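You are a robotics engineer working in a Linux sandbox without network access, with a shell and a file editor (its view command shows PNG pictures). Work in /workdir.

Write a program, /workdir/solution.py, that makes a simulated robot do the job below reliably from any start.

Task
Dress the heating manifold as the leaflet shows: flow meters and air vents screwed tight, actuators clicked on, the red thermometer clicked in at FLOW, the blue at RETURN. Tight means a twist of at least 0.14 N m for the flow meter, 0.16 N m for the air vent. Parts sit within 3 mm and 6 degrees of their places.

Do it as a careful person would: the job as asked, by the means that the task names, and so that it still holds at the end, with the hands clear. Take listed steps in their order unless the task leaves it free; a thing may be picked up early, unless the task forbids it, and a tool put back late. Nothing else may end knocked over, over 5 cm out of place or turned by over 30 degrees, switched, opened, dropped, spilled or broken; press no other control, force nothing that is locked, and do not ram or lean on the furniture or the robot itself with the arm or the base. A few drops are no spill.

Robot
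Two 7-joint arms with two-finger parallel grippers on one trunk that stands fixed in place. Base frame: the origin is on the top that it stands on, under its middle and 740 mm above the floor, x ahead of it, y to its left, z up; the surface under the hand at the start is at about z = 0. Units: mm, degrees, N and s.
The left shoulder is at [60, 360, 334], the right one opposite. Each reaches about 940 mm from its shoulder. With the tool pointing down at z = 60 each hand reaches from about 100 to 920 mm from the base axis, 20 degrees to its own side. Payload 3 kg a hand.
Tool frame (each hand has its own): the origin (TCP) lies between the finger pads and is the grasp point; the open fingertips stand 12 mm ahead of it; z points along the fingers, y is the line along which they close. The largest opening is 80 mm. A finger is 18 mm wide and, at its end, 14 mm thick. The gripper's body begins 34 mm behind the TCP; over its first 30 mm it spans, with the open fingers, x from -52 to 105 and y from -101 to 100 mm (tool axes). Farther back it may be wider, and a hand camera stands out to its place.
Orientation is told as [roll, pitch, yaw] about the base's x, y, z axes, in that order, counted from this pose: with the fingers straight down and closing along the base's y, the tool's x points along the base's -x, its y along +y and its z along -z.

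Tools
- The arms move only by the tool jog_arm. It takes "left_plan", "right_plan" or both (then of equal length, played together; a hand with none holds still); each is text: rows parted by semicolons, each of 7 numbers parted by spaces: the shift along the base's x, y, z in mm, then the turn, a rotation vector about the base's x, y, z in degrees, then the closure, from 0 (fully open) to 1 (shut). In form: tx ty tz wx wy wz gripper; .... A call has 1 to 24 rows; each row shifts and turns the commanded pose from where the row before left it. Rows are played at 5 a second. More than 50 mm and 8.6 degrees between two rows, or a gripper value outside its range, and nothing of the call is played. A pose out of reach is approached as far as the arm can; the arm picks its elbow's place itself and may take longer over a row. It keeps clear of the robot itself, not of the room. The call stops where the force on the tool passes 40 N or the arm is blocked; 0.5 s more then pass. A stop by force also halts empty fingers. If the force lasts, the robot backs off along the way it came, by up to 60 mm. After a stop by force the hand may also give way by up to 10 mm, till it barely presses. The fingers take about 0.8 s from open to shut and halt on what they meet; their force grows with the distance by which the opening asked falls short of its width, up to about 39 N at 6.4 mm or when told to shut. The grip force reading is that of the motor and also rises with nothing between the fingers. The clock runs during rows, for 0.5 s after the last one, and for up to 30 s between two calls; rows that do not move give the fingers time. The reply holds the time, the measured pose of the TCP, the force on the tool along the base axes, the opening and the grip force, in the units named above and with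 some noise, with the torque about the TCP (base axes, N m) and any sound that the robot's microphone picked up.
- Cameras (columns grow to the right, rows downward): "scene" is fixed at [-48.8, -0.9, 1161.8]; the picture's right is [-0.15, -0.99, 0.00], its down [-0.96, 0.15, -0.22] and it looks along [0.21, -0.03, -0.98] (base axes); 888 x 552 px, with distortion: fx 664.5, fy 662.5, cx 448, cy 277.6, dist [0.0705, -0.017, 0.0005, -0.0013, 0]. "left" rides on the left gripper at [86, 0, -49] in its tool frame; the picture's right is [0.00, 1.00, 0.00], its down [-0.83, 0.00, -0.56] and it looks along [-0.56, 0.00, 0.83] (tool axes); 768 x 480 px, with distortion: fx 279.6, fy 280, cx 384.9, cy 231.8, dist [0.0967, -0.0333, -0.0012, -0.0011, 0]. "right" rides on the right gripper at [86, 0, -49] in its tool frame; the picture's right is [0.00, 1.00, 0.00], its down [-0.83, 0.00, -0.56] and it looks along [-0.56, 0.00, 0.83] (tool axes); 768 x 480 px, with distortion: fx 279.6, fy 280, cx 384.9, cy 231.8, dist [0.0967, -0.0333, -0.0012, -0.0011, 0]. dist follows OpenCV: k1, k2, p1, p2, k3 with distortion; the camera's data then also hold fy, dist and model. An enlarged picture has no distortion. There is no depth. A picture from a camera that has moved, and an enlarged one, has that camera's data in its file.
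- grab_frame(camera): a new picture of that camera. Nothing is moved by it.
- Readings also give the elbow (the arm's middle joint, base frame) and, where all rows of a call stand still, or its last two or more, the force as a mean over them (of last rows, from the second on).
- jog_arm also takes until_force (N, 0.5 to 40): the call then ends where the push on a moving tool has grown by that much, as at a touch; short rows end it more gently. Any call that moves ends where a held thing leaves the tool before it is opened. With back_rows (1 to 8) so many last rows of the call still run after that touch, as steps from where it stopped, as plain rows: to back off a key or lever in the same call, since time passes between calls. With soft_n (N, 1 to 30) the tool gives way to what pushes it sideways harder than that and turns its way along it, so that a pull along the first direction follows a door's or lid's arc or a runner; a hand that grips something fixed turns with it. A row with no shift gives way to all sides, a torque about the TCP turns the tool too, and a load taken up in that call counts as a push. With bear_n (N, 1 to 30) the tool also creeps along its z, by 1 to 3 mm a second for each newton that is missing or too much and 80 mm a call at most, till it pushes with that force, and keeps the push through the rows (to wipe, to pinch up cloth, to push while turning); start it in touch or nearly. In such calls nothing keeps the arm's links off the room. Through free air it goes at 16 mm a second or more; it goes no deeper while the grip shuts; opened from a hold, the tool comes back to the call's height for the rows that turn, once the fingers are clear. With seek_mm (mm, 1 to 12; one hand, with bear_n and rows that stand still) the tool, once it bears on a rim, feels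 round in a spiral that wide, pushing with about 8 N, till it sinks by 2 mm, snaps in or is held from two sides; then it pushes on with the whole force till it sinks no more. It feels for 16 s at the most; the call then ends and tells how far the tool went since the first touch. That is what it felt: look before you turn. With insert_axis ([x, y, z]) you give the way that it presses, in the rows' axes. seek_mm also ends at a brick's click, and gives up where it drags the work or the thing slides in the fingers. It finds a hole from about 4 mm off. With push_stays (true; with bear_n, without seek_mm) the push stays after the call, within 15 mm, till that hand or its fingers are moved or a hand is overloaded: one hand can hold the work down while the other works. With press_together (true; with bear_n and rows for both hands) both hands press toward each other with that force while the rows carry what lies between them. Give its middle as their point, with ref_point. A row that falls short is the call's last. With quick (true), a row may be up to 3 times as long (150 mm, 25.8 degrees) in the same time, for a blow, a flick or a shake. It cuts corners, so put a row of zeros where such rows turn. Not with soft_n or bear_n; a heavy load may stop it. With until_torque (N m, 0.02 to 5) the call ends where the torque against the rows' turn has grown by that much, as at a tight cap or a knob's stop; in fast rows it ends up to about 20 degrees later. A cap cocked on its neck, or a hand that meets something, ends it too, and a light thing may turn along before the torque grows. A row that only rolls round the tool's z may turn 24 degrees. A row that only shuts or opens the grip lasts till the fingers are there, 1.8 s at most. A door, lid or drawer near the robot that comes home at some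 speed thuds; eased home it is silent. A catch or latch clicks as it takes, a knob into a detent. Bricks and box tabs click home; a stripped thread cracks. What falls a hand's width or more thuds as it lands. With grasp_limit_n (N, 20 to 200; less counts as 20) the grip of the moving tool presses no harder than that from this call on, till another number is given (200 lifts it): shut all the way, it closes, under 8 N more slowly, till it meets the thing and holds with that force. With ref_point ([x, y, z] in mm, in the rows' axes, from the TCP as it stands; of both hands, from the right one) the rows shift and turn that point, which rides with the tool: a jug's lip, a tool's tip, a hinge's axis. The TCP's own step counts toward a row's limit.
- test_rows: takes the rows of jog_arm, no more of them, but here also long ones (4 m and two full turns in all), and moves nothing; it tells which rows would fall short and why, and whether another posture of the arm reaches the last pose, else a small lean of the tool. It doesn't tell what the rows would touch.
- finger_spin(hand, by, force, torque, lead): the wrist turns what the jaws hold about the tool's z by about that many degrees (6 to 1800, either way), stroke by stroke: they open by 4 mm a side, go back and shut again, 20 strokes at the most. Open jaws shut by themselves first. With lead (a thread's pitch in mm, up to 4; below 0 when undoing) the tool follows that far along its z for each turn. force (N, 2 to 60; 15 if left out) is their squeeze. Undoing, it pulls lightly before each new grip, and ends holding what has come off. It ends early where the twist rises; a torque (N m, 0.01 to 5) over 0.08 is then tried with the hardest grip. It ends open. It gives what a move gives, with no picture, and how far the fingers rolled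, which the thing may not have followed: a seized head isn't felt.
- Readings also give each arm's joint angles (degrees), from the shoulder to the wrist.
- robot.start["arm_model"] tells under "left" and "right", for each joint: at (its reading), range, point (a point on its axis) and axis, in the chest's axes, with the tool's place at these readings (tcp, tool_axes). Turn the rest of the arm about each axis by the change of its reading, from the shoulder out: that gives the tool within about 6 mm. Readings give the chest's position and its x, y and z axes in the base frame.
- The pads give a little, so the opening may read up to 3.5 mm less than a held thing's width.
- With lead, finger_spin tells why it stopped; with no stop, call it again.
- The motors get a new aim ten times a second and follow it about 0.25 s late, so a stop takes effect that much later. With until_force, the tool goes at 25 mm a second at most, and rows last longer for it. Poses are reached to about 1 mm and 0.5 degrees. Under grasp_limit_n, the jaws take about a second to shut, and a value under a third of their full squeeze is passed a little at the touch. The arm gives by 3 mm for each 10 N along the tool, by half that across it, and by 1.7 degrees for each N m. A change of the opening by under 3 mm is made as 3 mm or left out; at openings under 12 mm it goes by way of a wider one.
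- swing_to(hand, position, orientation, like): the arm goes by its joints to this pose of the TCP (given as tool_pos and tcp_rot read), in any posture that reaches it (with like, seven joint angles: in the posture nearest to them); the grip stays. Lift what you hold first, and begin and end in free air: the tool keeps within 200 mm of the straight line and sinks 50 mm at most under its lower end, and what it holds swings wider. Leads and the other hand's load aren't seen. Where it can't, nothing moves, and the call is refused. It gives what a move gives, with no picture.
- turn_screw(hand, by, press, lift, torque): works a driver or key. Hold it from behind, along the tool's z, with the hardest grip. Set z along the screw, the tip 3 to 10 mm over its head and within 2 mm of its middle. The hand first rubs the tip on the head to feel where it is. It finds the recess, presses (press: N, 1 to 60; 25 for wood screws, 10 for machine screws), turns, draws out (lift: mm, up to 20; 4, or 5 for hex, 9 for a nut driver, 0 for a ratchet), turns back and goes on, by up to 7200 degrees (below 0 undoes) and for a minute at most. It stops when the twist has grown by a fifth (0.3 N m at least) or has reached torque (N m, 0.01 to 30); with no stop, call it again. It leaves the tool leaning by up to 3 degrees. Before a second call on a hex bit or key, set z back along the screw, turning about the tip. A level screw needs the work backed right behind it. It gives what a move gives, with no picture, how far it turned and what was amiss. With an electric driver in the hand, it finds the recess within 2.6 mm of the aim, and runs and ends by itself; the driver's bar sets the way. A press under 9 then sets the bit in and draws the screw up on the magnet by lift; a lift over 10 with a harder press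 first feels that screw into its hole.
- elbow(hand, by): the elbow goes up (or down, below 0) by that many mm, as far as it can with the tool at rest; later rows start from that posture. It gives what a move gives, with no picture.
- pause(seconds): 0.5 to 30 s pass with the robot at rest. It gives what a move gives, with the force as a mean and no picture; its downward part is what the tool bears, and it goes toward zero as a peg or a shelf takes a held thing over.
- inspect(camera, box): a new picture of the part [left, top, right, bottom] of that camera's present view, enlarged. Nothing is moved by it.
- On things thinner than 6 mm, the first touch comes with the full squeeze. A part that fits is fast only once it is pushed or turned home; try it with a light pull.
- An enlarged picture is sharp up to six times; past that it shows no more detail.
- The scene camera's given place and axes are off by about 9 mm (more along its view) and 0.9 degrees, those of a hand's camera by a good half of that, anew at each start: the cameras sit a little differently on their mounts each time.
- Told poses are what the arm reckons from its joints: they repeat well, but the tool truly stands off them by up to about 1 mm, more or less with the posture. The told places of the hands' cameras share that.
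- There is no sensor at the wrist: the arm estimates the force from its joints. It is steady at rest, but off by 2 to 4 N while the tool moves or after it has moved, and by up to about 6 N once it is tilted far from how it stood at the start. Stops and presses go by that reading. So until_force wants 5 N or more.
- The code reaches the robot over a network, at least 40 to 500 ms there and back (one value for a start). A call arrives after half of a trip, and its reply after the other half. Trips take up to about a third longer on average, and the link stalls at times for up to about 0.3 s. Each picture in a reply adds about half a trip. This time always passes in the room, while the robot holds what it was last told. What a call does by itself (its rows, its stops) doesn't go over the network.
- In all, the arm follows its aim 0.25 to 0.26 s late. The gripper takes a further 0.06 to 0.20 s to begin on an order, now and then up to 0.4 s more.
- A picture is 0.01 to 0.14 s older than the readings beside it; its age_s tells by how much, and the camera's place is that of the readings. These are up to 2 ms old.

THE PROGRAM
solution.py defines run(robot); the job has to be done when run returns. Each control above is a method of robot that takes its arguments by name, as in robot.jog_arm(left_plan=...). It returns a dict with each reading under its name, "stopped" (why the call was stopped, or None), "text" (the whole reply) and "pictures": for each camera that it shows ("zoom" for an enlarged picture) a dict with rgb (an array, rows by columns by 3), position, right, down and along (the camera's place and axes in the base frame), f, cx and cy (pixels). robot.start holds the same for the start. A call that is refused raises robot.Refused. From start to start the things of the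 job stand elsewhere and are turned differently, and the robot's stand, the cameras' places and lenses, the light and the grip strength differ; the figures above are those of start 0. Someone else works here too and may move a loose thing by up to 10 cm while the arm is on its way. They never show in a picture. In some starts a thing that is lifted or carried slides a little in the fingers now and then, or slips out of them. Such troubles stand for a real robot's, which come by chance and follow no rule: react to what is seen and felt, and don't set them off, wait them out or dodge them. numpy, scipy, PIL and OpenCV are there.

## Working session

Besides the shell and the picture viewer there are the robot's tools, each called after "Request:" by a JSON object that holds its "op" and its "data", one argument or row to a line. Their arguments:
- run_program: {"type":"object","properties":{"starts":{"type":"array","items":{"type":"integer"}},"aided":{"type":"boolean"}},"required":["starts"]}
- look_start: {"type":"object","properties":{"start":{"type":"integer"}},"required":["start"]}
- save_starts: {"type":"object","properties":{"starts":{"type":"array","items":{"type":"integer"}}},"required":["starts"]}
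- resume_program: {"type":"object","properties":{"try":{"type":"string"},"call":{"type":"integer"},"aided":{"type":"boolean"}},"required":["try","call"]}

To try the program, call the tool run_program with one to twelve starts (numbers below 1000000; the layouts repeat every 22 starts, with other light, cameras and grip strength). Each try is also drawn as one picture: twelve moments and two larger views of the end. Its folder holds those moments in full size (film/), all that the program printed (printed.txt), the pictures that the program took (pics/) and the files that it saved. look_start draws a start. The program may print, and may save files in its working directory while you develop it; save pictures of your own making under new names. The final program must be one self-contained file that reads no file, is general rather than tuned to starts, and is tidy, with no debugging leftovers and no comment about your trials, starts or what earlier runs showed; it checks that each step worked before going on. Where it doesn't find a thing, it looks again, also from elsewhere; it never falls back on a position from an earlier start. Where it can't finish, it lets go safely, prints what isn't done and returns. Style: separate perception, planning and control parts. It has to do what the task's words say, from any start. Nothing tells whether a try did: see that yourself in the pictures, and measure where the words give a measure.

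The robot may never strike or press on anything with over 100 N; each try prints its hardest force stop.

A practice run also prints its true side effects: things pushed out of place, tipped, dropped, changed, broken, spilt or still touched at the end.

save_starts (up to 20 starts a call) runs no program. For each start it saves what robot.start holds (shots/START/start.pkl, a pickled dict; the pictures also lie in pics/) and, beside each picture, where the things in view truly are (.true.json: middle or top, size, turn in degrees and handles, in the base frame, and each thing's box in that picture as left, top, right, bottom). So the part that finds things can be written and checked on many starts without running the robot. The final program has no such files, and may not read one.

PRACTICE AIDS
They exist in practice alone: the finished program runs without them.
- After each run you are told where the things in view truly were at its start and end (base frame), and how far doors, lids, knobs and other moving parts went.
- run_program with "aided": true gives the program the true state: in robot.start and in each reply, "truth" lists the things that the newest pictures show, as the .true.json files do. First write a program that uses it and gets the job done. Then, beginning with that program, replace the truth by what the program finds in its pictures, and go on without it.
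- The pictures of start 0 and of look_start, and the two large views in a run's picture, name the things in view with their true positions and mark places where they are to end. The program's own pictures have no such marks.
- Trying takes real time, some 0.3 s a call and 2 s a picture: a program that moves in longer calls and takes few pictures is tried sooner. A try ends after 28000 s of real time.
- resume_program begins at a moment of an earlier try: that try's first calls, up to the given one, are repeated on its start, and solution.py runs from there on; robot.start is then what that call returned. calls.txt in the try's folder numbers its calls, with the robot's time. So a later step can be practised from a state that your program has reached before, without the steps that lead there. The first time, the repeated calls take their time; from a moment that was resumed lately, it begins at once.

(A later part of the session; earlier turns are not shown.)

```bash
cd /workdir && cat src/20_view.py src/30_find.py
```

```text
# ======================================================================================
# Perception
# ======================================================================================


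class Camera:
    """What is learnt about a hand camera: its error on the mount and the colour that the table has for it."""

    def __init__(self):
        self.error = Pose(np.zeros(3))
        self.table = None


class View:
    """One picture, the camera's place and the known solids that may hide things in it."""

    def __init__(self, picture, camera, screens=()):
        self.rgb, self.camera, self.screens = picture["rgb"], camera, list(screens)
        axes = np.transpose([picture["right"], picture["down"], picture["along"]])
        self.told = Pose(picture["position"], Rotation.from_matrix(axes).as_matrix())
        self.focal = np.array([picture["f"], picture.get("fy", picture["f"])])
        self.centre = np.array([picture["cx"], picture["cy"]])
        self.lens = np.array(picture.get("dist", np.zeros(5)), float)
        self.size = np.array(self.rgb.shape[1::-1])
        self.smoothed = {}

    @property
    def pose(self):
        return self.told * self.camera.error

    def image(self, local):
        """Pixels of points that are given in the camera's frame."""
        depth = np.maximum(local[..., 2], 1.0)
        x, y = local[..., 0] / depth, local[..., 1] / depth
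        k1, k2, p1, p2, k3 = self.lens
        r2 = np.minimum(x * x + y * y, 2.6)
        gain = 1 + r2 * (k1 + r2 * (k2 + r2 * k3))
        bent = [x * gain + 2 * p1 * x * y + p2 * (r2 + 2 * x * x), y * gain + 2 * p2 * x * y + p1 * (r2 + 2 * y * y)]
        return np.stack(bent, -1) * self.focal + self.centre

    def rays(self, pixels):
        matrix = np.array([[self.focal[0], 0, self.centre[0]], [0, self.focal[1], self.centre[1]], [0, 0, 1]])
        flat = cv2.undistortPoints(np.reshape(pixels, (-1, 1, 2)).astype(float), matrix, self.lens)[:, 0]
        return np.c_[flat, np.ones(len(flat))] @ self.pose.R.T

    def on_level(self, pixels, z):
        rays = self.rays(pixels)
        return self.pose.p + rays * ((z - self.pose.p[2]) / np.minimum(rays[:, 2:], -1e-6))

    def scale(self, point):
        """Pixels to the millimetre at a point."""
        return self.focal[0] / max(self.pose.local(point)[2], 1.0)

    def behind(self, solids):
        """The same picture, with more things that may hide parts of it."""
        view = copy.copy(self)
        view.screens = self.screens + list(solids)
        vars(view).pop("depth", None)
        return view

    @cached_property
    def depth(self):
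        """How far the sight is free, at every fourth pixel."""
        columns, rows = (np.arange(2, size, 4) for size in self.size)
        rays, free = self.rays(grid(rows, columns)[:, ::-1]), np.full(len(rows) * len(columns), 1e4)
        for solid in self.screens:
            free = np.minimum(free, solid.first_hit(self.pose.p, rays))
        return cv2.erode(free.reshape(len(rows), -1).astype(np.float32), np.ones((3, 3)))

    def look(self, points):
        """The pixels of points, and whether each is in sight."""
        local = self.pose.local(points)
        pixels = self.image(local)
        cell = np.clip(pixels, 0, self.size - 1).astype(int) // 4
        inside = np.all((pixels > 5) & (pixels < self.size - 6), -1) & (local[..., 2] > 20)
        return pixels, inside & (local[..., 2] < self.depth[cell[..., 1], cell[..., 0]] + 6)

    def tones(self, blur):
        """Logarithms of brightness, of red over green and of green over blue."""
        blur = round(max(blur, 0.6) * 2) / 2
        if blur not in self.smoothed:
            mix = np.array([[0.2, 0.4, 0.1], [1, -1, 0], [0, 1, -1]], np.float32)
            self.smoothed[blur] = cv2.GaussianBlur(np.log(self.rgb + np.float32(12)) @ mix.T, (0, 0), blur)
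        return self.smoothed[blur]

    @cached_property
    def colours(self):
        """For each pixel, how much it looks like BRASS, RED, BLUE and PALE; the table is the reference."""
        red, yellow = np.moveaxis(self.tones(1)[..., 1:] - self.camera.table, -1, 0)
        is_red, is_blue = ramp(red - 0.3 * yellow, 0.2, 0.45), ramp(red + yellow, -0.7, -0.95)
        is_brass = ramp(yellow, 0.12, 0.35) * (1 - is_red)
        is_pale = ramp(red + yellow, -0.1, -0.25) * (1 - is_blue) * (1 - is_red)
        return np.dstack([is_brass, is_red, is_blue, is_pale]).astype(np.float32)


def sample(image, pixels):
    flat = pixels.reshape(-1, pixels.shape[-2], 2).astype(np.float32)
    values = cv2.remap(image, flat, None, cv2.INTER_LINEAR, borderMode=cv2.BORDER_REPLICATE)
    return values.reshape(*pixels.shape[:-1], -1)


def learn_table(camera, views):
    """Most of the ground in front of the robot is bare table."""
    ground = grid(np.arange(150, 600, 10), np.arange(-550, 550, 10), [0])
    tones = []
    for view in views:
        pixels, seen = view.look(ground)
        tones.append(sample(view.tones(1), pixels)[seen, 1:])
    camera.table = np.median(np.vstack(tones), 0)


def across(view, points, tangents):
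    """Unit vectors in the picture at right angles to an outline."""
    ahead, here = (view.image(view.pose.local(p)) for p in (points + 0.1 * tangents, points))
    return unit(ahead - here)[:, ::-1] * [1, -1]


def match_edges(view, shape, pose, reach):
    """Pairs points of a shape's outline with the nearest clear edges in the picture."""
    scale = view.scale(pose.at(shape.height / 2))
    points, tangents = shape.edges(pose, view.pose.p, max(1.0, 1.5 / scale))
    pixels, seen = view.look(points)
    if seen.sum() < 10:
        return None
    points, pixels, normals = points[seen], pixels[seen], across(view, points[seen], tangents[seen])
    reach = max(reach * scale, 1.0)
    steps = np.arange(-np.ceil(2 * reach) - 2, np.ceil(2 * reach) + 3) / 2
    line = pixels[:, None] + normals[:, None] * steps[:, None]
    beside = normals[:, None, ::-1] * [1, -1] * max(0.4 * scale, 0.7)
    tones = view.tones(min(0.4 * scale, 1.5))
    profile = sum(sample(tones, line + side * beside) for side in (-1, 0, 1)) / 3
    slope = np.linalg.norm(profile[:, 2:] - profile[:, :-2], axis=2)
    before, here, after, steps = slope[:, :-2], slope[:, 1:-1], slope[:, 2:], steps[2:-2]
    merit = np.minimum(here, 0.3) * ((here > before) & (here >= after)) * np.exp(-(steps / reach) ** 2)
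    best = np.arange(len(points)), merit.argmax(1)
    bend = np.minimum(before[best] - 2 * here[best] + after[best], -1e-9)
    found = pixels + normals * (steps[best[1]] + 0.25 * (before[best] - after[best]) / bend)[:, None]
    clear = merit[best] > 0.012
    return pose.local(points[clear]), normals[clear], found[clear], reach


def fit(arrange, spreads, reaches):
    """Finds the numbers with which outlines lie best on the edges in their pictures.

    arrange(numbers) lists (view, shape, pose); the numbers start at zero and are expected within spreads."""
    spreads, numbers = np.array(spreads, float), np.zeros(len(spreads))
    for reach in reaches:
        matches = [match_edges(*sighting, reach) for sighting in arrange(numbers)]

        def misses(trial):
            rows = [np.zeros(0)]
            for (view, _, pose), match in zip(arrange(trial), matches):
                if match:
                    points, normals, found, pixels = match
                    rows.append(np.sum((view.image(view.pose.local(pose(points))) - found) * normals, 1) / pixels)
            return np.concatenate(rows) * 2.5

        miss = misses(numbers)
        slopes = np.column_stack([(misses(numbers + step) - miss) / 0.01 for step in np.diag(spreads) * 0.01])
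        change = np.zeros(len(spreads))
        for _ in range(4):
            weighted = slopes.T / (1 + (miss + slopes @ change) ** 2) / 10
            change = -np.linalg.solve(weighted @ slopes + np.eye(len(change)), weighted @ miss + numbers / spreads)
        numbers = numbers + change * spreads
    return numbers


def flat_pose(x, y, heading):
    return Pose([x, y, 0], turn(heading * UP))


def find_manifold(views):
    """Slides the pattern of brass fittings and bare steel over the pictures."""
    plain = Manifold(Pose(-Manifold.MIDDLE * [1, 1, 0]))
    brass = np.array([pose.at(shape.height / 2) for shape, pose in plain.fittings])
    steel = plain.pose(grid([plain.RETURN, plain.FLOW], [25, -25, -75, -125, -185], [plain.BAR]))
    xs, ys = np.arange(0, 720, 3.0), np.arange(-600, 600, 3.0)
    maps = []
    for colour, level in ((BRASS, brass[0, 2]), (PALE, plain.BAR)):
        looks = [(view, *view.look(grid(xs, ys, [level]).reshape(len(xs), -1, 3))) for view in views]
        total = sum(sample(view.colours, pixels)[..., colour] * seen for view, pixels, seen in looks)
        maps.append(cv2.GaussianBlur(total / (sum(seen for *_, seen in looks) + 0.1), (0, 0), 1.5).astype(np.float32))
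    best = (0.0, None)
    for heading in span(60, 3):
        score = 1.0
        for image, points in zip(maps, (brass, steel)):
            shifts = np.round(flat_pose(0, 0, heading)(points)[:, :2] / 3).astype(int)
            score = score * sum(np.roll(image, -shift, (0, 1)) for shift in shifts) / len(shifts)
        i, j = np.unravel_index(score.argmax(), score.shape)
        if score[i, j] > best[0]:
            best = (score[i, j], flat_pose(xs[i], ys[j], heading) * plain.pose)
    return Manifold(best[1]) if best[0] > 0.3 else None


def align_view(view, manifold):
    """The shift of the manifold over the table with which its fittings look most like brass in one view."""
    shifts = grid(span(18, 1.5), span(18, 1.5), [0])
    score = np.zeros(len(shifts))
    for shape, pose in manifold.fittings:
        points, _, areas = shape.skin(pose, view.pose.p, 4.0)
        pixels, seen = view.look(points + shifts[:, None])
        score += (sample(view.colours, pixels)[..., BRASS] * seen) @ areas
    return shifts[score.argmax()]


def calibrate(camera, views, manifold):
    """Finds the error of one camera's mount together with the manifold's exact pose."""
    feet = np.array([pose.p for _, pose in manifold.fittings])
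    views = [view for view in views if view.look(feet + 10 * UP)[1].sum() >= 4]
    targets = [unit(view.pose.local(feet + align_view(view, manifold))) for view in views]
    spreads = np.array([10, 10, 3, 6, 6, 6, 0.7, 0.7, 0.7])

    def arrange(numbers):
        camera.error = Pose(numbers[3:6], turn(numbers[6:]))
        return Manifold(manifold.pose * flat_pose(*numbers[:3]))

    def misses(numbers):
        points = np.array([pose.p for _, pose in arrange(numbers).fittings])
        rows = [(unit(view.pose.local(points)) - target).ravel() * 100 for view, target in zip(views, targets)]
        return np.concatenate([*rows, numbers / spreads])

    rough = least_squares(misses, np.zeros(len(spreads)), loss="soft_l1").x

    def sightings(numbers):
        fittings = arrange(rough + numbers).fittings
        return [(view, shape, pose) for view in views for shape, pose in fittings]

    return arrange(rough + fit(sightings, spreads, (3, 2.5, 2, 1.5, 1, 0.7, 0.7)))


def find_leaflet(views, manifold):
    """The leaflet stands behind the manifold, more or less to one side."""
    usual = manifold.pose * Leaflet.USUAL
    ys = span(600, 2)
    strip = usual(grid([0], ys, [10, 25, 40, 55]).reshape(len(ys), -1, 3))
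    looks = [(view, *view.look(strip)) for view in views]
    pale = sum(np.sum((sample(view.colours, pixels)[..., PALE] - 0.5) * seen, 1) for view, pixels, seen in looks)
    pale /= sum(seen.sum(1) for *_, seen in looks) + 0.1
    rough = usual * Pose(EY * ys[np.convolve(pale, np.ones(int(Leaflet.width / 2)), "same").argmax()])

    def place(numbers):
        return rough.turned(turn(numbers[2] * UP), rough.p).shifted([*numbers[:2], 0])

    return place(fit(lambda numbers: [(view, Leaflet, place(numbers)) for view in views], (10, 10, 3), (12, 8, 5, 3)))


LIKELY = 0.45
IN_PLACE = np.zeros((1, 3))


def colour_match(view, kind, pose, shifts):
    """For each shift of a pose: how well the part's faces have their colours, and how much of them is in sight."""
    points, colours, areas = kind.skin(pose, view.pose.p, 3.5)
    pixels, seen = view.look(points + shifts[:, None])
    agree = np.take_along_axis(sample(view.colours, pixels), colours[None, :, None], 2)[..., 0]
    weights = seen * areas / np.sqrt(np.bincount(colours, areas))[colours]
    return np.sum(agree * weights, 1) / (weights.sum(1) + 1e-6), seen @ areas / areas.sum()


def edge_match(view, kind, pose, shifts, tolerance):
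    """For each shift of a pose: how much of the part's outline lies on edges of the picture."""
    points, tangents = kind.edges(pose, view.pose.p, 3.5)
    pixels, seen = view.look(points + shifts[:, None])
    scale = view.scale(kind.middle(pose))
    blur = max(tolerance * scale, 1.0)
    normals = across(view, points, tangents) * 1.3 * blur
    tones = view.tones(blur * 0.8)
    over, along = (np.linalg.norm(sample(tones, pixels + way) - sample(tones, pixels - way), axis=2)
                   for way in (normals, normals[:, ::-1] * [1, -1]))
    flat = pixels[len(shifts) // 2] / scale
    weights = seen / np.sum(ramp(np.linalg.norm(flat - flat[:, None], axis=2), 3, 0), 1)
    return np.sum(ramp(over - 2 * along, 0.01, 0.1) * weights, 1) / (weights.sum(1) + 1e-6)


def likeness(view, kind, pose, shifts=IN_PLACE, tolerance=0.7):
    """For each shift of a pose: how well the picture shows the part there (0 to 1), and how much of it is in sight."""
    colour, in_sight = colour_match(view, kind, pose, shifts)
    return np.sqrt(colour * edge_match(view, kind, pose, shifts, tolerance)), in_sight


def best_views(views, kind, pose, count):
    """The views that show most of a part, and show it largest."""
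    probes = pose(grid([-kind.radius, kind.radius], [-kind.radius, kind.radius], [0.3, 0.9]) * [0.7, 0.7, kind.height])
    merits = []
    for view in views:
        steep = unit(view.pose.p - pose.p)[2]
        merits.append(view.look(probes)[1].mean() ** 3 * view.scale(pose.p) * ramp(steep, 0.2, 0.8))
    return [views[i] for i in np.argsort(merits)[::-1][:count] if merits[i] > 0.25 * max(merits) > 0]


def judge(views, kind, pose, shifts=IN_PLACE, tolerance=0.7):
    """The likeness over several views, for each shift."""
    if not views:
        return np.zeros(len(shifts))
    scores, weights = np.moveaxis([likeness(view, kind, pose, shifts, tolerance) for view in views], 1, 0)
    return np.sum(scores * weights ** 2, 0) / np.maximum(np.sum(weights ** 2, 0), 0.3 * len(views))


def refine(views, shape, pose, spreads, reaches, frame=np.eye(3)):
    """Fits a pose to the pictures. The spreads are those of its shift and its turn, in the axes of frame."""
    middle = pose.at(shape.height / 2)

    def place(numbers):
        return pose.turned(turn(frame @ numbers[3:]), middle).shifted(frame @ numbers[:3])

    return place(fit(lambda numbers: [(view, shape, place(numbers)) for view in views], spreads, reaches))


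def refine_resting(views, kind, pose, manifold, reaches=(2.5, 1.8, 1.2, 0.8)):
    """Fits a part that rests on the ground. Only a thermometer may lean on something at an angle of its own."""
    tilt = kind.settled(angle_between(pose.axis, UP))
    if 20 < tilt < 70:
        return refine(views, kind, pose, (4, 4, 2, 8, 8, 10), reaches)
    fitted = refine(views, kind, pose, (4, 4, 0.4, 0.4, 0.4, 10), reaches)
    return kind.resting(manifold.ground(kind.middle(fitted)), heading_of(fitted.axis), tilt)


def colour_peaks(views, colour, level, size, cells):
    """The cells over which the views agree most on a colour at some height."""
    total, count = np.zeros((2, *cells.shape[:2]), np.float32)
    for view in views:
        pixels, seen = view.look(cells + level * UP)
        total += sample(view.colours, pixels)[..., colour] * seen
        count += seen
    pitch = np.linalg.norm(cells[0, 0] - cells[0, 1])
    share = cv2.GaussianBlur(total / np.maximum(count, 1), (0, 0), 0.75 * size / pitch)
    return cells[(share >= cv2.dilate(share, np.ones((7, 7)))) & (share > 0.08)]


def guesses(views, kind, tilt, manifold, cells):
    """Rough poses of what might be parts of a kind that rest at a tilt."""
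    colour, height = kind.mark
    shifts = grid(*[span(max(8, 0.7 * kind.radius), 2)] * 2, [0])
    poses = [kind.resting(np.zeros(3), heading, tilt) for heading in range(0, 360 if tilt % 180 else 1, 15)]
    for peak in colour_peaks(views, colour, poses[0].at(height)[2], kind.radius, cells):
        placed = [pose.shifted(manifold.ground(peak) - pose.at(height) * [1, 1, 0]) for pose in poses]
        chosen = best_views(views, kind, placed[0], 2)
        if judge(chosen, kind, placed[0], shifts, 2.0).max() < 0.15:
            continue
        scores = np.array([judge(chosen, kind, pose, shifts, 1.5) for pose in placed])
        best = scores.max(1)
        for i in np.argsort(best)[::-1]:
            if best[i] > max(0.3, 0.8 * best.max()) and best[i] >= max(best[i - 1], best[(i + 1) % len(best)]):
                yield placed[i].shifted(shifts[scores[i].argmax()])


def sunk_in(kind, pose, solids):
    """Whether a part would stand inside one of the solids."""
    core = pose(np.outer([kind.mark[1], 0.75 * kind.height], UP))
    return any(solid.distance(core).min() < 4 for solid in solids)


def find_parts(views, manifold, kinds, middle, reach, taken):
    """Lists (score, kind, pose) for the loose parts near a place and outside the taken room, the surest first."""
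    xs, ys = (middle[i] + span(reach[i], 3) for i in range(2))
    cells = grid(xs, ys, [0]).reshape(len(xs), len(ys), 3)
    found = []
    for kind, tilt in ((kind, tilt) for kind in kinds for tilt in (0.0, *kind.tilts)):
        for pose in guesses(views, kind, tilt, manifold, cells):
            if manifold.on_table(pose.p) and not sunk_in(kind, pose, taken):
                chosen = best_views(views, kind, pose, 4)
                pose = refine_resting(chosen, kind, pose, manifold)
                found.append((float(judge(chosen, kind, pose)[0]), kind, pose))
    kept, taken = [], list(taken)
    for score, kind, pose in sorted(found, key=lambda entry: -entry[0]):
        if score > LIKELY and not sunk_in(kind, pose, taken):
            kept.append((score, kind, pose))
            taken += [solid.moved(pose) for solid in kind.solids]
    return kept


def is_gone(views, kind, pose):
    """Whether the pictures have a good sight of a part's place and do not show it there."""
    clear = [view for view in best_views(views, kind, pose, 3)
             if likeness(view, kind, pose)[1][0] > 0.9 and view.scale(pose.p) > 0.7]
    shifts = grid(span(3, 1.5), span(3, 1.5), [0])
    return bool(clear) and max(judge([view], kind, pose, shifts).max() for view in clear) < 0.8 * LIKELY


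def locate_resting(views, kind, pose, manifold):
    """The exact pose of a part that rests about where it is expected, and how sure that is."""
    shifts = grid(span(6, 1), span(6, 1), [0])
    pose = pose.shifted(shifts[judge(views, kind, pose, shifts, 1.0).argmax()])
    pose = refine_resting(views, kind, pose, manifold, (2, 1.5, 1, 0.7, 0.5))
    return pose, float(judge(views, kind, pose, tolerance=0.5)[0])


def locate_held(view, kind, pose, tool):
    """The exact pose of a part between the fingers, where it may have slid or swung, and how sure that is.
    A grey part is told by its outline alone, since what lies behind it is often grey as well."""

    def merit(candidate, shifts, tolerance):
        colour = 1.0 if kind.mark[0] == PALE else colour_match(view, kind, candidate, shifts)[0]
        slide = np.linalg.norm(kind.middle(candidate) + shifts - kind.middle(pose), axis=1)
        return (np.sqrt(colour) * edge_match(view, kind, candidate, shifts, tolerance)
                - slide / 80 - angle_between(candidate.axis, pose.axis) / 150)

    shifts, starts = grid(span(8, 1), [0], span(11, 1)) @ tool.R.T, []
    for swing in span(20, 5):
        swung = pose.turned(turn(swing * tool.R[:, 1]), tool.p)
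        merits = merit(swung, shifts, 0.7)
        starts.append((merits.max(), swung.shifted(shifts[merits.argmax()])))
    starts = [pose] + [start for _, start in sorted(starts, key=lambda entry: -entry[0])[:4]]
    fits = [refine([view], kind, start, (3, 0.7, 3, 0.7, 4, 0.7), (2, 1.5, 1, 0.7, 0.5, 0.4), tool.R) for start in starts]
    best = max(fits, key=lambda fitted: merit(fitted, IN_PLACE, 0.3)[0])
    return best, float(edge_match(view, kind, best, IN_PLACE, 0.4)[0])


def locate_guide(view, shape, pose):
    """The shift over the table that puts a stud, a well or a fitted part where the picture shows it."""
    return refine([view], shape, pose, (1.5, 1.5, 0.1, 0.1, 0.1, 0.1), (2, 1.5, 1, 0.7, 0.5)).p - pose.p


def locate_fitted(view, kind, pose):
    """The pose of a part on its guide, where it may stand too high, and how sure that is."""
    rises = grid([0], [0], np.arange(-2, 16, 0.5))
    pose = pose.shifted(rises[judge([view], kind, pose, rises, 0.5).argmax()])
    pose = refine([view], kind, pose, (0.3, 0.3, 2, 1, 1, 0.1), (1.2, 0.8, 0.6, 0.4))
    return pose, float(judge([view], kind, pose, tolerance=0.5)[0])
```

```bash
cd /workdir && ls dev runs && cat dev/mk.sh dev/log.py dev/t_job.py dev/t_x.py dev/eval_plan.py dev/st.py; cat dev/sub.py
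```

```text
dev:
L
base.py
collect.py
d_left0.npy
d_left0b.npy
eval_find.py
eval_held.py
eval_plan.py
fit0.py
fit_manifold.py
held_cases.py
jm.py
lathe_tmp.py
lg.sh
log.py
meas.py
mk.sh
mont.py
off.py
overlay_fix.py
resume.json
see.py
shape_fit.py
st.py
sub.py
t_j.py
t_job.py
t_mech.py
t_pos.py
t_survey.py
t_x.py
why.py
why2.py
worlds
x_base.py

runs:
003_start0
004_start0
005_start0
006_start1
007_start0
008_start0
009_start2
010_start0
011_start0
012_start0
013_start0
014_start0
015_start0
016_start0
017_start0
018_start0
018_start3
018_start5
019_start20
019_start3
020_start1
020_start10
020_start13
020_start14
020_start16
020_start5
020_start8
020_start9
021_start0
021_start1
021_start2
021_start3
021_start4
021_start5
022_start0
023_start0
024_start0
025_start11
025_start12
025_start14
025_start15
025_start17
025_start18
025_start19
025_start20
025_start21
025_start6
025_start7
026_start22
026_start23
026_start25
027_start28
027_start29
027_start33
027_start34
027_start36
028_start37
028_start39
028_start41
028_start42
028_start43
029_start23
030_start23
031_start23
032_start23
033_start23
034_start23
035_start26
035_start27
035_start35
036_start26
#!/bin/bash
# mk.sh tail.py : library parts plus a tail -> solution.py
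cd /workdir; cat src/[0-8]*.py "$@" > solution.py; python3 -m py_compile solution.py

# ---------------- development only ----------------
import pickle,time,os,json
np.set_printoptions(precision=1,suppress=True,linewidth=200)
LOG=open('log.txt','w'); NC=[0]; STATE={}
def log(*a): print(f'[{NC[0]}]',*a,file=LOG,flush=True)
_call=Link.__call__
def spy(self,name,**k):
    NC[0]+=1
    try: r=_call(self,name,**k)
    except Trouble as e:
        NC[0]-=1; log('REFUSED',name,k.get('hand'),k.get('position'),k.get('like'),'from',self.readings.get(str(k.get('hand'))+'_joint angles')); raise
    if r.get('truth'): STATE['truth']=r['truth']
    opts={a:b for a,b in k.items() if a not in('left_plan','right_plan','position','orientation','like','hand','camera','box','insert_axis')}
    if 'time' in r:
        sd=k.get('hand') or ('left' if 'left_plan' in k else 'right')
        notes=[l for l in r['text'].split('\n') if l.strip() and not l.startswith(('left_','right_','time','chest','truth','stops so far','head pan')) and 'joints allow' not in l]
        if opts or r.get('stopped') or notes or 1: log('*' if opts or notes else ' ',name,sd[0],opts or '','t=%.0f'%r['time'],np.array(r[sd+'_tool_pos']),'F',np.array(r[sd+'_wrist_force']),'w',r[sd+'_grip_width'],'q7',r[sd+'_joint angles'][6],'T',r[sd+'_torque'][2],' | '.join(notes)[:400])
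    return r
Link.__call__=spy
def wrap(name,fmt):
    f=globals()[name]
    def g(*a,**k):
        r=f(*a,**k); log(' ',name,fmt(a,r)); STATE.setdefault('seen',[]).append((NC[0],name,a,r)); dump_seen(name,a,r); return r
    globals()[name]=g
def dump_seen(name,a,r):
    v=a[0][0] if isinstance(a[0],list) else a[0]; shape=a[1]; P=r[0] if isinstance(r,tuple) else a[2].shifted(r)
    im=(255*(v.rgb/255.)**.8).astype('u1').copy(); px,seen=v.look(shape.edges(P,v.pose.p,1.5)[0])
    for u in px[seen]: cv2.circle(im,(int(u[0]*16),int(u[1]*16)),22,(0,255,0),-1,cv2.LINE_AA,4)
    cv2.imwrite(f'o{NC[0]:04d}_{name[7:]}.jpg',im[::-1,::-1,::-1]); STATE['seen'].clear()
wrap('locate_resting',lambda a,r:f'{a[1].name} d={a[1].middle(r[0])-a[1].middle(a[2])} ang={angle_between(r[0].axis,a[2].axis):.1f} s={r[1]:.2f}')
wrap('locate_held',lambda a,r:f'd={(a[1].middle(r[0])-a[1].middle(a[2]))@a[3].R} ang={turn_vector(turn_onto(a[2].axis,r[0].axis))@a[3].R} s={r[1]:.2f}')
wrap('locate_guide',lambda a,r:f'd={r}')
wrap('locate_fitted',lambda a,r:f'{a[1].name} d={r[0].p-a[2].p} ang={angle_between(r[0].axis,UP):.1f} s={r[1]:.2f}')
KN={k.name:k for k in KINDS}
def save_state(c,seats=()):
    w=c.world; P=lambda p:(p.p,p.R)
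    pickle.dump(dict(manifold=P(w.manifold.pose),leaflet=P(w.leaflet),parts=[(p.kind.name,*P(p.pose)) for p in w.parts],seated=[p.seated for p in w.parts],perched=[p.perched for p in w.parts],
      seats=[w.parts.index(s.part) if s.part in w.parts else None for s in seats],
      cams={h:(a.camera.error.p,a.camera.error.R,a.camera.table,*P(a.manifold.pose)) for h,a in c.arms.items()}),open('world.pkl' if not os.path.exists('world.pkl') else f'state{NC[0]:04d}.pkl','wb'))
def resumed(robot):
    """a crew in the state named in dev/resume.json"""
    if 'arm_model' in robot.start and robot.start['time']==0: return None,None
    R=json.load(open('/workdir/dev/resume.json')); s0=pickle.load(open(f"/workdir/shots/{R['start']%22}/start.pkl",'rb')); D=pickle.load(open('/workdir/runs/'+R['state'],'rb'))
    for k in ('arm_model','chest position','chest axes'): robot.start.setdefault(k,s0[k])
    robot.start['pictures']=s0['pictures'] if 'left' not in robot.start.get('pictures',{}) else robot.start['pictures']; NC[0]=R['call']
    c=Crew(robot); w=c.world; w.manifold=Manifold(Pose(*D['manifold'])); w.leaflet=Pose(*D['leaflet']); w.surveyed=True
    w.parts=[Part(KN[n],Pose(p,Q),s) for (n,p,Q),s in zip(D['parts'],D.get('seated',[False]*30))]
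    for h,a in c.arms.items():
        e=D['cams'][h]; a.camera.error=Pose(*e[:2]); a.camera.table=e[2]; a.manifold=Manifold(Pose(*e[3:]))
    for p,x in zip(w.parts,D.get('perched',[])): p.perched=x
    seats=leaflet_steps(w.manifold)
    for s,i in zip(seats,D.get('seats',[])): s.part=None if i is None else w.parts[i]
    return c,seats
def truth_near(name,p):
    L=[t for t in STATE.get('truth',[]) if name in t['name']]
    return min(L,key=lambda t:np.linalg.norm(np.array(t['centre'][:2])-p[:2])) if L else None
import traceback
_carry=Job._carry_out
def carry(self,mv):
    save_state(self.crew,self.agenda.seats); g=mv.grip
    log('MOVE',mv.seat.name if mv.seat else mv.part.kind.name+(' ^' if mv.goal.axis[2]>.8 else ' ~'),mv.side,f'h{g.height:g} t{g.tilt:g} s{g.skew:g} r{g.roll:g}' if isinstance(g,Grip) else 'hook' if isinstance(g,Hook) else f'pinch{g.above}',mv.part.middle,f'tilt {angle_between(mv.part.pose.axis,UP):.0f}','->',mv.part.kind.middle(mv.goal),f'cost {mv.pick.cost:.1f} {mv.put.cost:.1f} cpu {time.process_time():.0f}')
    _carry(self,mv)
Job._carry_out=carry
_T=Trouble.__init__
def _ti(self,*a): _T(self,*a); log('TROUBLE',*a)
Trouble.__init__=_ti
_rc=Crew._recount
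def rc(self,*a,**k):
    old=list(self.world.parts); _rc(self,*a,**k)
    d=lambda p:(p.kind.name,p.middle.round().tolist(),round(angle_between(p.pose.axis,UP)))
    log('RECOUNT gone',[d(p) for p in old if p not in self.world.parts],'new',[d(p) for p in self.world.parts if p not in old] if old else len(self.world.parts),'missing',[k.name for k in self.world.missing()],f'cpu {time.process_time():.0f}')
Crew._recount=rc
if os.path.exists('/workdir/dev/hook.py'): exec(open('/workdir/dev/hook.py').read())
def run(robot):
    c,seats=resumed(robot); job=Job(robot)
    try:
        if c is None: job.work()
        else:
            job.crew,job.world=c,c.world; job.agenda=Agenda(c.world); job.agenda.seats=seats
            while job.agenda.todo: job._fill(job.agenda.todo[0])
    except Trouble as t: print('Giving up',t); log(traceback.format_exc())
    try: job.let_go(); job.withdraw()
    except Trouble as t: print('withdraw',t)
    job.report(); print('calls',NC[0],'t',job.crew.link.readings['time'],'cpu',round(time.process_time()))
def run(robot):
    c,seats=resumed(robot); a=c.arms['right']; c.note_postures(); P=a.pose.p*[1,1,0]+66.5*UP
    def yaw():
        c.link('grab_frame',camera='right'); t=truth_near('flow meter',P); return t and (t['yaw'],t['centre'][2])
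    c.link('grab_frame',camera='right'); print(truth_near('flow meter',P))
    def at(h,w):
        a.open(w+10); a.line(Pose(P+h*UP,turn_onto(a.aim.axis,-UP)@a.aim.R))
    def strokes(n,lim,w,half=25):
        out=[]
        for i in range(n):
            a.grip(lim); g=a.link.readings['right_gripper_force']; wd=a.width; a.roll(2*half); t=a.twist; a.open(w+10); out.append(t-a.twist); a.roll(-2*half)
        print('  limit',lim,'grip',g,wd,'diffs',np.round(out,2).tolist(),'mean %.3f'%np.mean(out),yaw(),a.link.heard)
    for name,h,w in (('tube',44,16),('nut',25,24)):
        at(44,16); a.make_room_to_roll(90); print(name,'start',yaw())
        a.spin(-150,force=40); a.open(26); print('undone',yaw(),a.link.readings['text'][-150:])
        at(h,w); a.make_room_to_roll(90)
        for f in (3,6,10,15):
            a.spin(240,force=f); print('  force',f,yaw(),[l for l in a.link.readings['text'].splitlines() if 'roll' in l or 'stop' in l])
            at(h,w); a.make_room_to_roll(90)
        a.make_room_to_roll(40); a.roll(-25)
        for lim in (20,28,200): strokes(6,lim,w)
exec(open('/workdir/dev/off.py').read())
from multiprocessing import Pool
def world_of(f):
    D=pickle.load(open(f,'rb')); s=start(D['start']%22)
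    w=World({h:Chain(s['arm_model'][h],Pose(s['chest position'],np.transpose(s['chest axes']))) for h in HANDS})
    w.manifold=Manifold(Pose(*D['manifold'])); w.leaflet=Pose(*D['leaflet']); w.surveyed=True; w.joints={h:w.parked(h) for h in HANDS}
    w.parts=[Part([k for k in KINDS if k.name==n][0],Pose(p,R)) for n,p,R in D['parts']]
    for p in w.parts:
        t=p.kind.settled(angle_between(p.pose.axis,UP))
        if not 20<t<70: p.pose=p.kind.resting(w.manifold.ground(p.middle),heading_of(p.pose.axis),t)
    return w
def show(w,mv,routes=True):
    c=max(mv.pick.cost,mv.put.cost); sd=mv.side; k=mv.part.kind; g=mv.grip; rs=[]; was=mv.part.pose.p
    w.joints[other(sd)]=w.parked(other(sd))
    if routes:
        r1=Router(w,sd,hand_points(round(mv.pick.opening))).route(w.joints[sd],mv.pick.joints); w.parts.remove(mv.part)
        r2=1 if isinstance(g,Hook) else Router(w,sd,np.vstack([hand_points(g.width),load_points(k,mv.held)])).route(mv.pick.joints,mv.put.joints); w.joints[sd]=mv.put.joints; w.parts.append(mv.part)
    mv.part.pose=mv.goal if mv.seat or isinstance(g,Hook) else k.resting(w.manifold.ground(k.middle(mv.goal)),heading_of(mv.goal.axis),k.settled(g.release)); mv.part.seated=bool(mv.seat)
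    if mv.seat: mv.seat.part=mv.part; mv.part.pose=mv.seat.pose
    if routes: rs=r1,r2,Router(w,sd,hand_points(round(mv.put.opening))).route(w.joints[sd],w.parked(sd))
    gs='DRAG%s'%(mv.goal.p-was)[:2].round() if isinstance(g,Hook) else f'P{g.above:g}' if isinstance(g,Pinch) else (f'{g.tilt:g}' if g.tilt else '')+(f's{g.skew:g}' if g.skew else '')+(f'r{g.roll:g}' if g.roll else '')
    return ' '+sd[0].upper()+(k.name.split()[-1][0] if k not in DIALS else 'T')+('' if mv.seat else '^' if mv.goal.axis[2]>.8 else '~')+gs+(f'({mv.pick.cost:.1f},{mv.put.cost:.1f})' if c>1.5 else '')+''.join(f'!R{i}' for i,r in enumerate(rs,1) if r is None)
def desc(L): return str([(p.middle.round().astype(int).tolist()[:2],round(heading_of(p.pose.axis)),round(angle_between(p.pose.axis,UP))) for p in L])
def one(f):
    w=world_of(f); o=os.path.basename(f)[:-4]+': '; t0=time.time(); worst=0; A=Agenda(w); n=0
    while A.todo and n<45:
        n+=1; t=time.time(); mv=A.next_move(); worst=max(worst,time.time()-t)
        if mv is None:
            seat=A.todo[0]; o+=f' **NO {seat.name} '+desc(w.loose(seat.kind))
            for p in w.loose(seat.kind): w.parts.remove(p)
            for s in A.todo:
                if s.kind is seat.kind: s.part=Part(s.kind,s.pose,True); w.parts.append(s.part)
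        else: o+=show(w,mv)
    return o+f'  [{n} moves {time.time()-t0:.0f}s max {worst:.0f}s]'
if __name__=='__main__':
    fs=sorted(glob.glob('/workdir/dev/worlds/*.pkl'),key=lambda f:int(os.path.basename(f)[:-4]))
    with Pool(2) as p:
        for o in p.imap(one,[f for f in fs if len(sys.argv)<2 or os.path.basename(f)[:-4] in sys.argv]): print(o,flush=True)
exec(open('/workdir/dev/off.py').read())
KN={k.name:k for k in KINDS}
def state(run,call,n=None):
    f=glob.glob(f'/workdir/runs/{run}*/state{call:04d}.pkl')[0] if call else glob.glob(f'/workdir/runs/{run}*/world.pkl')[0]
    D=pickle.load(open(f,'rb')); s=start(int(run.split('start')[1])%22)
    w=World({h:Chain(s['arm_model'][h],Pose(s['chest position'],np.transpose(s['chest axes']))) for h in HANDS})
    w.manifold=Manifold(Pose(*D['manifold'])); w.leaflet=Pose(*D['leaflet']); w.surveyed=True; w.joints={h:w.parked(h) for h in HANDS}
    w.parts=[Part(KN[n],Pose(p,Q),s,x) for (n,p,Q),s,x in zip(D['parts'],D['seated'],D['perched'])]
    A=Agenda(w)
    for s,i in zip(A.seats,D.get('seats',[])): s.part=None if i is None else w.parts[i]
    return w,A
def cams_of(run,call):
    D=pickle.load(open(glob.glob(f'/workdir/runs/{run}*/state{call:04d}.pkl')[0],'rb')); C={}
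    for h,e in D['cams'].items(): c=C[h]=Camera(); c.error=Pose(*e[:2]); c.table=e[2]
    return C
def view_of(run,call,cam,w,opening=60):
    f=[f for f in glob.glob(f'/workdir/runs/{run}*/pics/*.png') if int(os.path.basename(f).split('_')[0])==call][0]
    return load(f,cam,w.furniture(),opening)
def view_of(run,call,cam,w,opening=60):
    d=glob.glob(f'/workdir/runs/{run}*')[0]
    calls=[int(l.split()[0]) for l in open(d+'/calls.txt') if l.split() and l.split()[-1] in('inspect','grab_frame')]
    fs=sorted((f for f in glob.glob(d+'/pics/*.png') if '/000_' not in f),key=lambda f:int(os.path.basename(f).split('_')[0]))
    return load(fs[calls.index(call)],cam,w.furniture(),opening)
def sub(f,a,b):
    f='/workdir/src/'+f if not f.startswith(('/','src','dev')) else f
    s=open(f).read(); assert s.count(a)==1,(f,a[:80],s.count(a)); open(f,'w').write(s.replace(a,b))
def between(f,a,b,new):
    """replace from the start of a up to the start of b"""
    f='/workdir/src/'+f if not f.startswith(('/','src','dev')) else f
    s=open(f).read(); assert s.count(a)==1,(f,a,s.count(a)); i=s.index(a); j=len(s) if b is None else s.index(b,i+1); open(f,'w').write(s[:i]+new+s[j:])
```

```bash
cd /workdir && cp -r src /tmp/src_v2 && cat dev/off.py dev/L dev/lg.sh dev/jm.py dev/see.py dev/why.py; ls dev/worlds; ls runs/035_start26 | head -30; cat runs/036_start26/printed.txt | head -40
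```

```text
"""offline helpers"""
import glob,json,os,pickle,time,sys
from PIL import Image
exec(''.join(open(f).read() for f in sorted(glob.glob('/workdir/src/[0-8]*.py'))))
np.set_printoptions(precision=2,suppress=True,linewidth=170)
def pic(f):
    j=json.load(open(f[:-4]+'.json')); j['rgb']=np.array(Image.open(f).convert('RGB')); return j
def load(f,cam,screens=(),opening=80):
    v=View(pic(f),cam); tool=v.told*HAND_CAMERA.inverse(); v.name=os.path.basename(f)
    v.screens=[s.moved(tool) for s in fingers(opening)+HAND[:1]]+STAND+list(screens); return v
def draw(v,bodies,solids=(),gamma=.8,up=1):
    im=(255*(v.rgb/255.)**gamma).astype('u1'); im=cv2.resize(im,None,fx=up,fy=up,interpolation=cv2.INTER_CUBIC)
    def dots(P,col):
        px,seen=v.look(P)
        for u in (px[seen]+.5)*up-.5: cv2.circle(im,(int(u[0]*16),int(u[1]*16)),10,col,-1,cv2.LINE_AA,4)
    for shape,pose in bodies: dots(shape.edges(pose,v.pose.p,max(1,3/up/v.scale(pose.p)))[0],(0,255,0))
    for s in solids:
        P=s.surface(4); L=np.abs(s.pose.local(P))/s.half
        dots(P[(((L>.999).sum(1)>=2) if not s.cylinder else (L[:,2]>.999)&(np.hypot(L[:,0],L[:,1])>.99))&(P[:,2]>-1)],(255,0,255))
    return im
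def mont(ims,cols,scale=1,out='/workdir/v/m.png',rot=True):
    ims=[cv2.resize(i[::-1,::-1] if rot else i,None,fx=scale,fy=scale,interpolation=cv2.INTER_AREA) for i in ims]; h=max(i.shape[0] for i in ims); w=max(i.shape[1] for i in ims)
    M=np.zeros((h*-(-len(ims)//cols),w*cols,3),'u1')
    for k,i in enumerate(ims): M[k//cols*h:k//cols*h+i.shape[0],k%cols*w:k%cols*w+i.shape[1]]=i
    Image.fromarray(M).save(out)
def start(n): return pickle.load(open(f'/workdir/shots/{n}/start.pkl','rb'))
class Fake:
    """kinematic stand-in for the robot"""
    class Refused(Exception): pass
    def __init__(s,n):
        s.start=start(n); s.r={k:v for k,v in s.start.items() if k not in('pictures','arm_model')}; s.n=0
        s.ch={h:Chain(s.start['arm_model'][h],Pose(s.start['chest position'],np.transpose(s.start['chest axes']))) for h in HANDS}
    def swing_to(s,hand,position,orientation,like):
        s.n+=1; s.r=dict(s.r); s.r.update({hand+'_tool_pos':position,hand+'_tcp_rot':orientation,hand+'_joint angles':like}); return s.r
    def jog_arm(s,**k): return s.r
    def grab_frame(s,camera): print('   pic',camera,np.round(s.r[camera+'_tool_pos']),np.round(s.r[camera+'_tcp_rot']),np.round(s.r[camera+'_joint angles']),s.n); return {'pictures':s.start['pictures']}
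    def inspect(s,camera,box): return {'pictures':{'zoom':s.start['pictures'][camera]}}
def survey_of(d):
    """calibrated views of a survey run"""
    cams={h:Camera() for h in HANDS}; W=[];Z=[]; last=None
    for f in sorted(glob.glob(d+'/pics/*.png')):
        k=f[:-4].split('_')[-1]
        if '/000_' in f or k=='scene': continue
        if k=='zoom': Z.append(load(f,cams[last]))
        else: last=k; W.append(load(f,cams[k]))
    Z=Z[:-1]
    for h in HANDS: learn_table(cams[h],[v for v in W if v.camera is cams[h]])
    m0=find_manifold(W); ms={h:calibrate(c,[v for v in W+Z if v.camera is c],m0) for h,c in cams.items()}
    for h in HANDS: cams[h].m=ms[h]
    a,b=ms.values(); m=Manifold(Pose((a.pose.p+b.pose.p)/2,turn(UP*(heading_of(a.pose.R[:,0]+b.pose.R[:,0])))))
    for v in W+Z: v.screens+=m.solids; v.__dict__.pop('depth',None)
    lf=find_leaflet(W,m)
    for v in W+Z: v.screens.append(Leaflet.solid(lf)); v.__dict__.pop('depth',None)
    return W,Z,m,lf,cams,pickle.load(open(d+'/truth.pkl','rb'))
def cached(d):
    f='/tmp/cache_'+os.path.basename(d)+'.pkl'
    if not os.path.exists(f):
        W,Z,m,lf,cams,T=survey_of(d); pickle.dump(([(v.name,[h for h in HANDS if cams[h] is v.camera][0]) for v in W+Z],len(W),(m.pose.p,m.pose.R),(lf.p,lf.R),{h:(c.error.p,c.error.R,c.table) for h,c in cams.items()},T),open(f,'wb'))
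    names,n,m,lf,cs,T=pickle.load(open(f,'rb')); m=Manifold(Pose(*m)); lf=Pose(*lf); cams={h:Camera() for h in HANDS}
    for h,c in cams.items(): c.error=Pose(*cs[h][:2]); c.table=cs[h][2]
    V=[load(d+'/pics/'+k,cams[h],m.solids+[Leaflet.solid(lf)]) for k,h in names]
    return V[:n],V[n:],m,lf,cams,T
SURVEYS=sorted(glob.glob('/workdir/runs/019_*')+glob.glob('/workdir/runs/020_*'))
def truth_error(kind,pose,T):
    c=[t for t in T if kind.name in t['name']]
    if not c: return None
    t=min(c,key=lambda t:np.linalg.norm(kind.middle(pose)-t['centre'])); d=kind.middle(pose)-t['centre']
    return d,angle_between(pose.axis,direction(t['yaw'],t['tilt']))
def found(d):
    return [([k for k in KINDS if k.name==n][0],Pose(p,R)) for n,p,R in pickle.load(open('/tmp/found_'+os.path.basename(d)+'.pkl','rb'))]
def crop(v,k,P,size=200,r=55,dots=True):
    c=k.middle(P); u=v.look(c[None])[0][0]; h=r*v.scale(c); up=size/2/h
    A=np.array([[up,0,size/2-up*u[0]],[0,up,size/2-up*u[1]]])
    im=cv2.warpAffine((255*(v.rgb/255.)**.8).astype('u1'),A,(size,size),flags=cv2.INTER_CUBIC)
    if dots:
        px,seen=v.look(k.edges(P,v.pose.p,r*8/size)[0])
        for w in px[seen]@A[:,:2].T+A[:,2]: cv2.circle(im,(int(w[0]*16),int(w[1]*16)),8,(0,255,0),-1,cv2.LINE_AA,4)
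    return im
#!/bin/bash
awk -v a=$2 -v b=$3 '{n=substr($1,2)+0} n>=a&&n<=b' /workdir/runs/$1*/log.txt | sed -E 's/; the commanded pose.*//; s/np.float64//g' | grep -v REFUSED| cut -c1-${4:-190}
#!/bin/bash
# lg.sh RUN [pattern] : the gist of a run's log
grep -E "${2:-MOVE|TROUBLE|RECOUNT|REFUSED|stopped|heard}" /workdir/runs/$1*/log.txt | sed -E 's/; the commanded pose.*//; s/np.float64//g' | cut -c1-${3:-200}
import sys,glob,cv2,numpy as np
d=glob.glob('/workdir/runs/'+sys.argv[1]+'*')[0]; fs=sorted(glob.glob(d+'/o*.jpg'))
if len(sys.argv)>2: fs=[f for f in fs if any((a.isdigit() and int(f.split('/o')[-1][:4])==int(a)) or (not a.isdigit() and '-' not in a and a in f.split('/')[-1]) or ('-' in a and int(a.split('-')[0])<=int(f.split('/o')[-1][:4])<=int(a.split('-')[1])) for a in sys.argv[2:])]
fs=fs[:24]; cols=min(len(fs),4 if len(fs)<=12 else 6); w=min(500,1560//cols); h=w*480//600; M=np.zeros((h*-(-len(fs)//cols),w*cols,3),'u1')
for k,f in enumerate(fs):
    i=cv2.resize(cv2.imread(f)[:,84:684],(w,h),interpolation=cv2.INTER_AREA); cv2.putText(i,f.split('/')[-1][1:-4],(2,12),0,.45,(255,255,0),1); M[k//cols*h:k//cols*h+h,k%cols*w:k%cols*w+w]=i
cv2.imwrite('/workdir/v/m.png',M)
# see.py start x y [r] : crops of survey pictures round a place
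exec(open('/workdir/dev/off.py').read())
ims=[]
for a in eval(sys.argv[1]):
    n,x,y=a[:3]; r=a[3] if len(a)>3 else 110; D=pickle.load(open(f'/workdir/dev/worlds/{n}.pkl','rb')); c=np.array([x,y,15.]); V=[]
    d=D.get('run') or sorted(glob.glob(f'/workdir/runs/02[01]_start{n}')+glob.glob(f'/workdir/runs/019_start{n}'))[-1]
    for f in sorted(glob.glob(d+'/pics/*.png'))[:26]:
        if 'scene' in f: continue
        v=load(f,Camera()); u,seen=v.look(c[None])
        if seen[0] and np.all((u[0]>60)&(u[0]<v.size-60)): V.append((v.scale(c),v))
    for _,v in sorted(V,key=lambda e:-e[0])[:3]:
        u=v.look(c[None])[0][0]; up=200/(r*v.scale(c)); A=np.array([[up,0,200-up*u[0]],[0,up,200-up*u[1]]])
        ims.append(cv2.warpAffine((255*(v.rgb/255.)**.8).astype('u1'),A,(400,400),flags=cv2.INTER_CUBIC))
mont(ims,3 if len(ims)<=9 else 6,scale=1 if len(ims)<=9 else .65)
# why.py "[(layout,(x,y),filled)]"
exec(open('/workdir/dev/eval_plan.py').read().split("if __name__")[0])
from collections import Counter
def why(r,tool,width,rise):
    if tool.axis[2]>-.25: return 'up'
    P=tool(hand_points(round(width+5)))
    if P[:,2].min()<1: return 'table'
    Q=np.vstack([P,P+rise*UP,P+rise/2*UP])
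    if r.room(tool,width,rise) is None:
        i=int(np.argmin([s.distance(Q).min() for s in r.for_hand.solids])); D=r.for_hand.solids[i].distance(Q); return 'hit%d@%s:%.0f'%(i,','.join('%d'%x for x in tool.local(P[D.argmin()%len(P)])),D.min())
    low=r.chain.solve(tool)
    if low is None: return 'ik'
    high=r.chain.solve(tool.shifted(rise*UP),low)
    if high is None or np.abs(high-low).max()>35: return 'ik2'
    gap=min(arm_gap(r.chain,q,r.for_arm) for q in (low,high)); aw=max(r.chain.awkwardness(q) for q in (low,high))
    if gap<8: return 'arm:%.0f'%gap
    return ('awk:%.1f'%-aw) if aw>3 else 'OK:%.1f'%-r._stop(tool,width,rise,0).cost
def plot(w,p,R=260):
    im=np.full((520,520,3),255,'u1'); c=p.middle; sc=260/R
    for s in w.things()+KEEP_OUT:
        P=s.surface(4 if s.half.max()<300 else 12); P=P[(P[:,2]>0)&(P[:,2]<200)]
        for q in P: cv2.circle(im,(int(260-(q[1]-c[1])*sc),int(260-(q[0]-c[0])*sc)),0,(int(q[2]),80,200-int(q[2])),-1)
    return im
def case(n,xy,filled):
    w=world_of(f'/workdir/dev/worlds/{n}.pkl'); p=min(w.parts,key=lambda p:np.linalg.norm(p.middle[:2]-xy)); S=leaflet_steps(w.manifold); done={s.kind for s in S[:filled]}
    w.parts=[q for q in w.parts if q is p or q.kind not in done|{p.kind}]+[Part(s.kind,s.pose,True) for s in S[:filled]]
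    print('=====',n,p.kind.name,p.middle,'local',w.manifold.pose.local(p.middle),'axis',p.pose.axis,'leaflet',w.manifold.pose.local(w.leaflet.p)); IM.append(plot(w,p))
    for sd in HANDS:
        r=Reach(w,sd,w.things([p])); res=[]
        for T,tag in ((FITTING,'fit'),(STANDING,'stand'),(SHIFTING,'shift')):
            for g in T[p.kind]:
                for t in g.taking(p.kind,p.pose):
                    if r.chain.solve(t) is None: continue
                    res.append((why(r,t,g.straddle,65),tag,(g.height,g.tilt,g.skew,g.roll) if isinstance(g,Grip) else ('P',g.above,round(angle_between(t.axis,-UP))),round(heading_of(t.R[:,0]))))
        print(sd,Counter(re.match(r'[a-zA-Z]+\d*',x[0])[0] for x in res).most_common())
        for pre in ('OK','awk','arm','hit'):
            for x in sorted([x for x in res if x[0].startswith(pre)],key=lambda x:-float(x[0].split(':')[1]))[:3]: print('    ',*x)
    return w,p
if __name__=='__main__':
    IM=[]
    for a in eval(sys.argv[1]): w,p=case(*a)
    print({i:(s.pose.p.round().tolist()) for i,s in enumerate(w.furniture())}); mont(IM,3,rot=False)
0.pkl
1.pkl
10.pkl
11.pkl
12.pkl
13.pkl
14.pkl
15.pkl
16.pkl
17.pkl
18.pkl
19.pkl
2.pkl
20.pkl
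21.pkl
3.pkl
4.pkl
5.pkl
6.pkl
7.pkl
8.pkl
9.pkl
calls.txt
film
film.png
log.txt
o0057_resting.jpg
o0075_resting.jpg
o0085_held.jpg
o0090_resting.jpg
o0096_resting.jpg
o0101_resting.jpg
o0117_resting.jpg
o0125_held.jpg
o0126_guide.jpg
o0235_fitted.jpg
o0246_fitted.jpg
o0267_fitted.jpg
o0281_held.jpg
o0282_guide.jpg
o0391_fitted.jpg
o0402_fitted.jpg
o0423_fitted.jpg
o0437_held.jpg
o0438_guide.jpg
o0547_fitted.jpg
o0558_fitted.jpg
o0580_fitted.jpg
o0593_held.jpg
o0594_guide.jpg
o0703_fitted.jpg
o0714_fitted.jpg
{'name': 'flow meter', 'centre': [375.0, -65.0, 94.0], 'size': [24.0, 24.0, 56.0], 'yaw': -179.0, 'tilt': 0, 'foot_top_z': [66.0, 122.0]}
tube start (-179.0, 94.0)
undone (-28.0, 95.0) allow a turn about the tool's z of: [260.0, -110.0]
chest position: [0.2, -0.0, 333.8]
chest axes: [[1.0, 0.0, 0.0], [0.0, 1.0, 0.0], [0.0, 0.0, 1.0]]
  force 3 (-176.0, 94.0) ['fingers rolled: 199.0', 'stopped: it turns too hard, or the strokes slip, at about 0.18 N m']
  force 6 (179.0, 94.0) ['fingers rolled: 240.0']
  force 10 (178.0, 94.0) ['fingers rolled: 240.0']
  force 15 (173.0, 94.0) ['fingers rolled: 240.0']
  limit 20 grip 19.7 15.6 diffs [-0.02, -0.05, -0.0, 0.05, 0.05, -0.03] mean -0.000 (173.0, 94.0) 
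  limit 28 grip 27.3 15.5 diffs [0.05, -0.0, -0.02, 0.01, 0.08, 0.03] mean 0.025 (173.0, 94.0) 
  limit 200 grip 32.4 15.4 diffs [0.11, 0.03, 0.04, 0.0, 0.07, 0.06] mean 0.052 (173.0, 94.0) 
nut start (173.0, 94.0)
undone (173.0, 94.0) allow a turn about the tool's z of: [190.0, -180.0]
chest position: [0.2, -0.0, 333.8]
chest axes: [[1.0, 0.0, 0.0], [0.0, 1.0, 0.0], [0.0, 0.0, 1.0]]
  force 3 (176.0, 94.0) ['fingers rolled: 182.0', 'stopped: it turns too hard, or the strokes slip, at about 0.30 N m']
  force 6 (173.0, 94.0) ['fingers rolled: 240.0']
  force 10 (173.0, 94.0) ['fingers rolled: 240.0']
  force 15 (173.0, 94.0) ['fingers rolled: 33.0', 'stopped: it turns too hard, or the strokes slip, at about 0.38 N m']
  limit 20 grip 17.3 23.1 diffs [0.03, 0.0, 0.04, 0.13, -0.02, 0.11] mean 0.048 (173.0, 94.0) 
  limit 28 grip 26.1 22.8 diffs [0.07, 0.05, 0.09, 0.09, 0.04, 0.05] mean 0.065 (173.0, 94.0) 
  limit 200 grip 32.7 22.7 diffs [0.2, 0.21, 0.18, 0.15, 0.15, 0.21] mean 0.183 (173.0, 94.0) 
```

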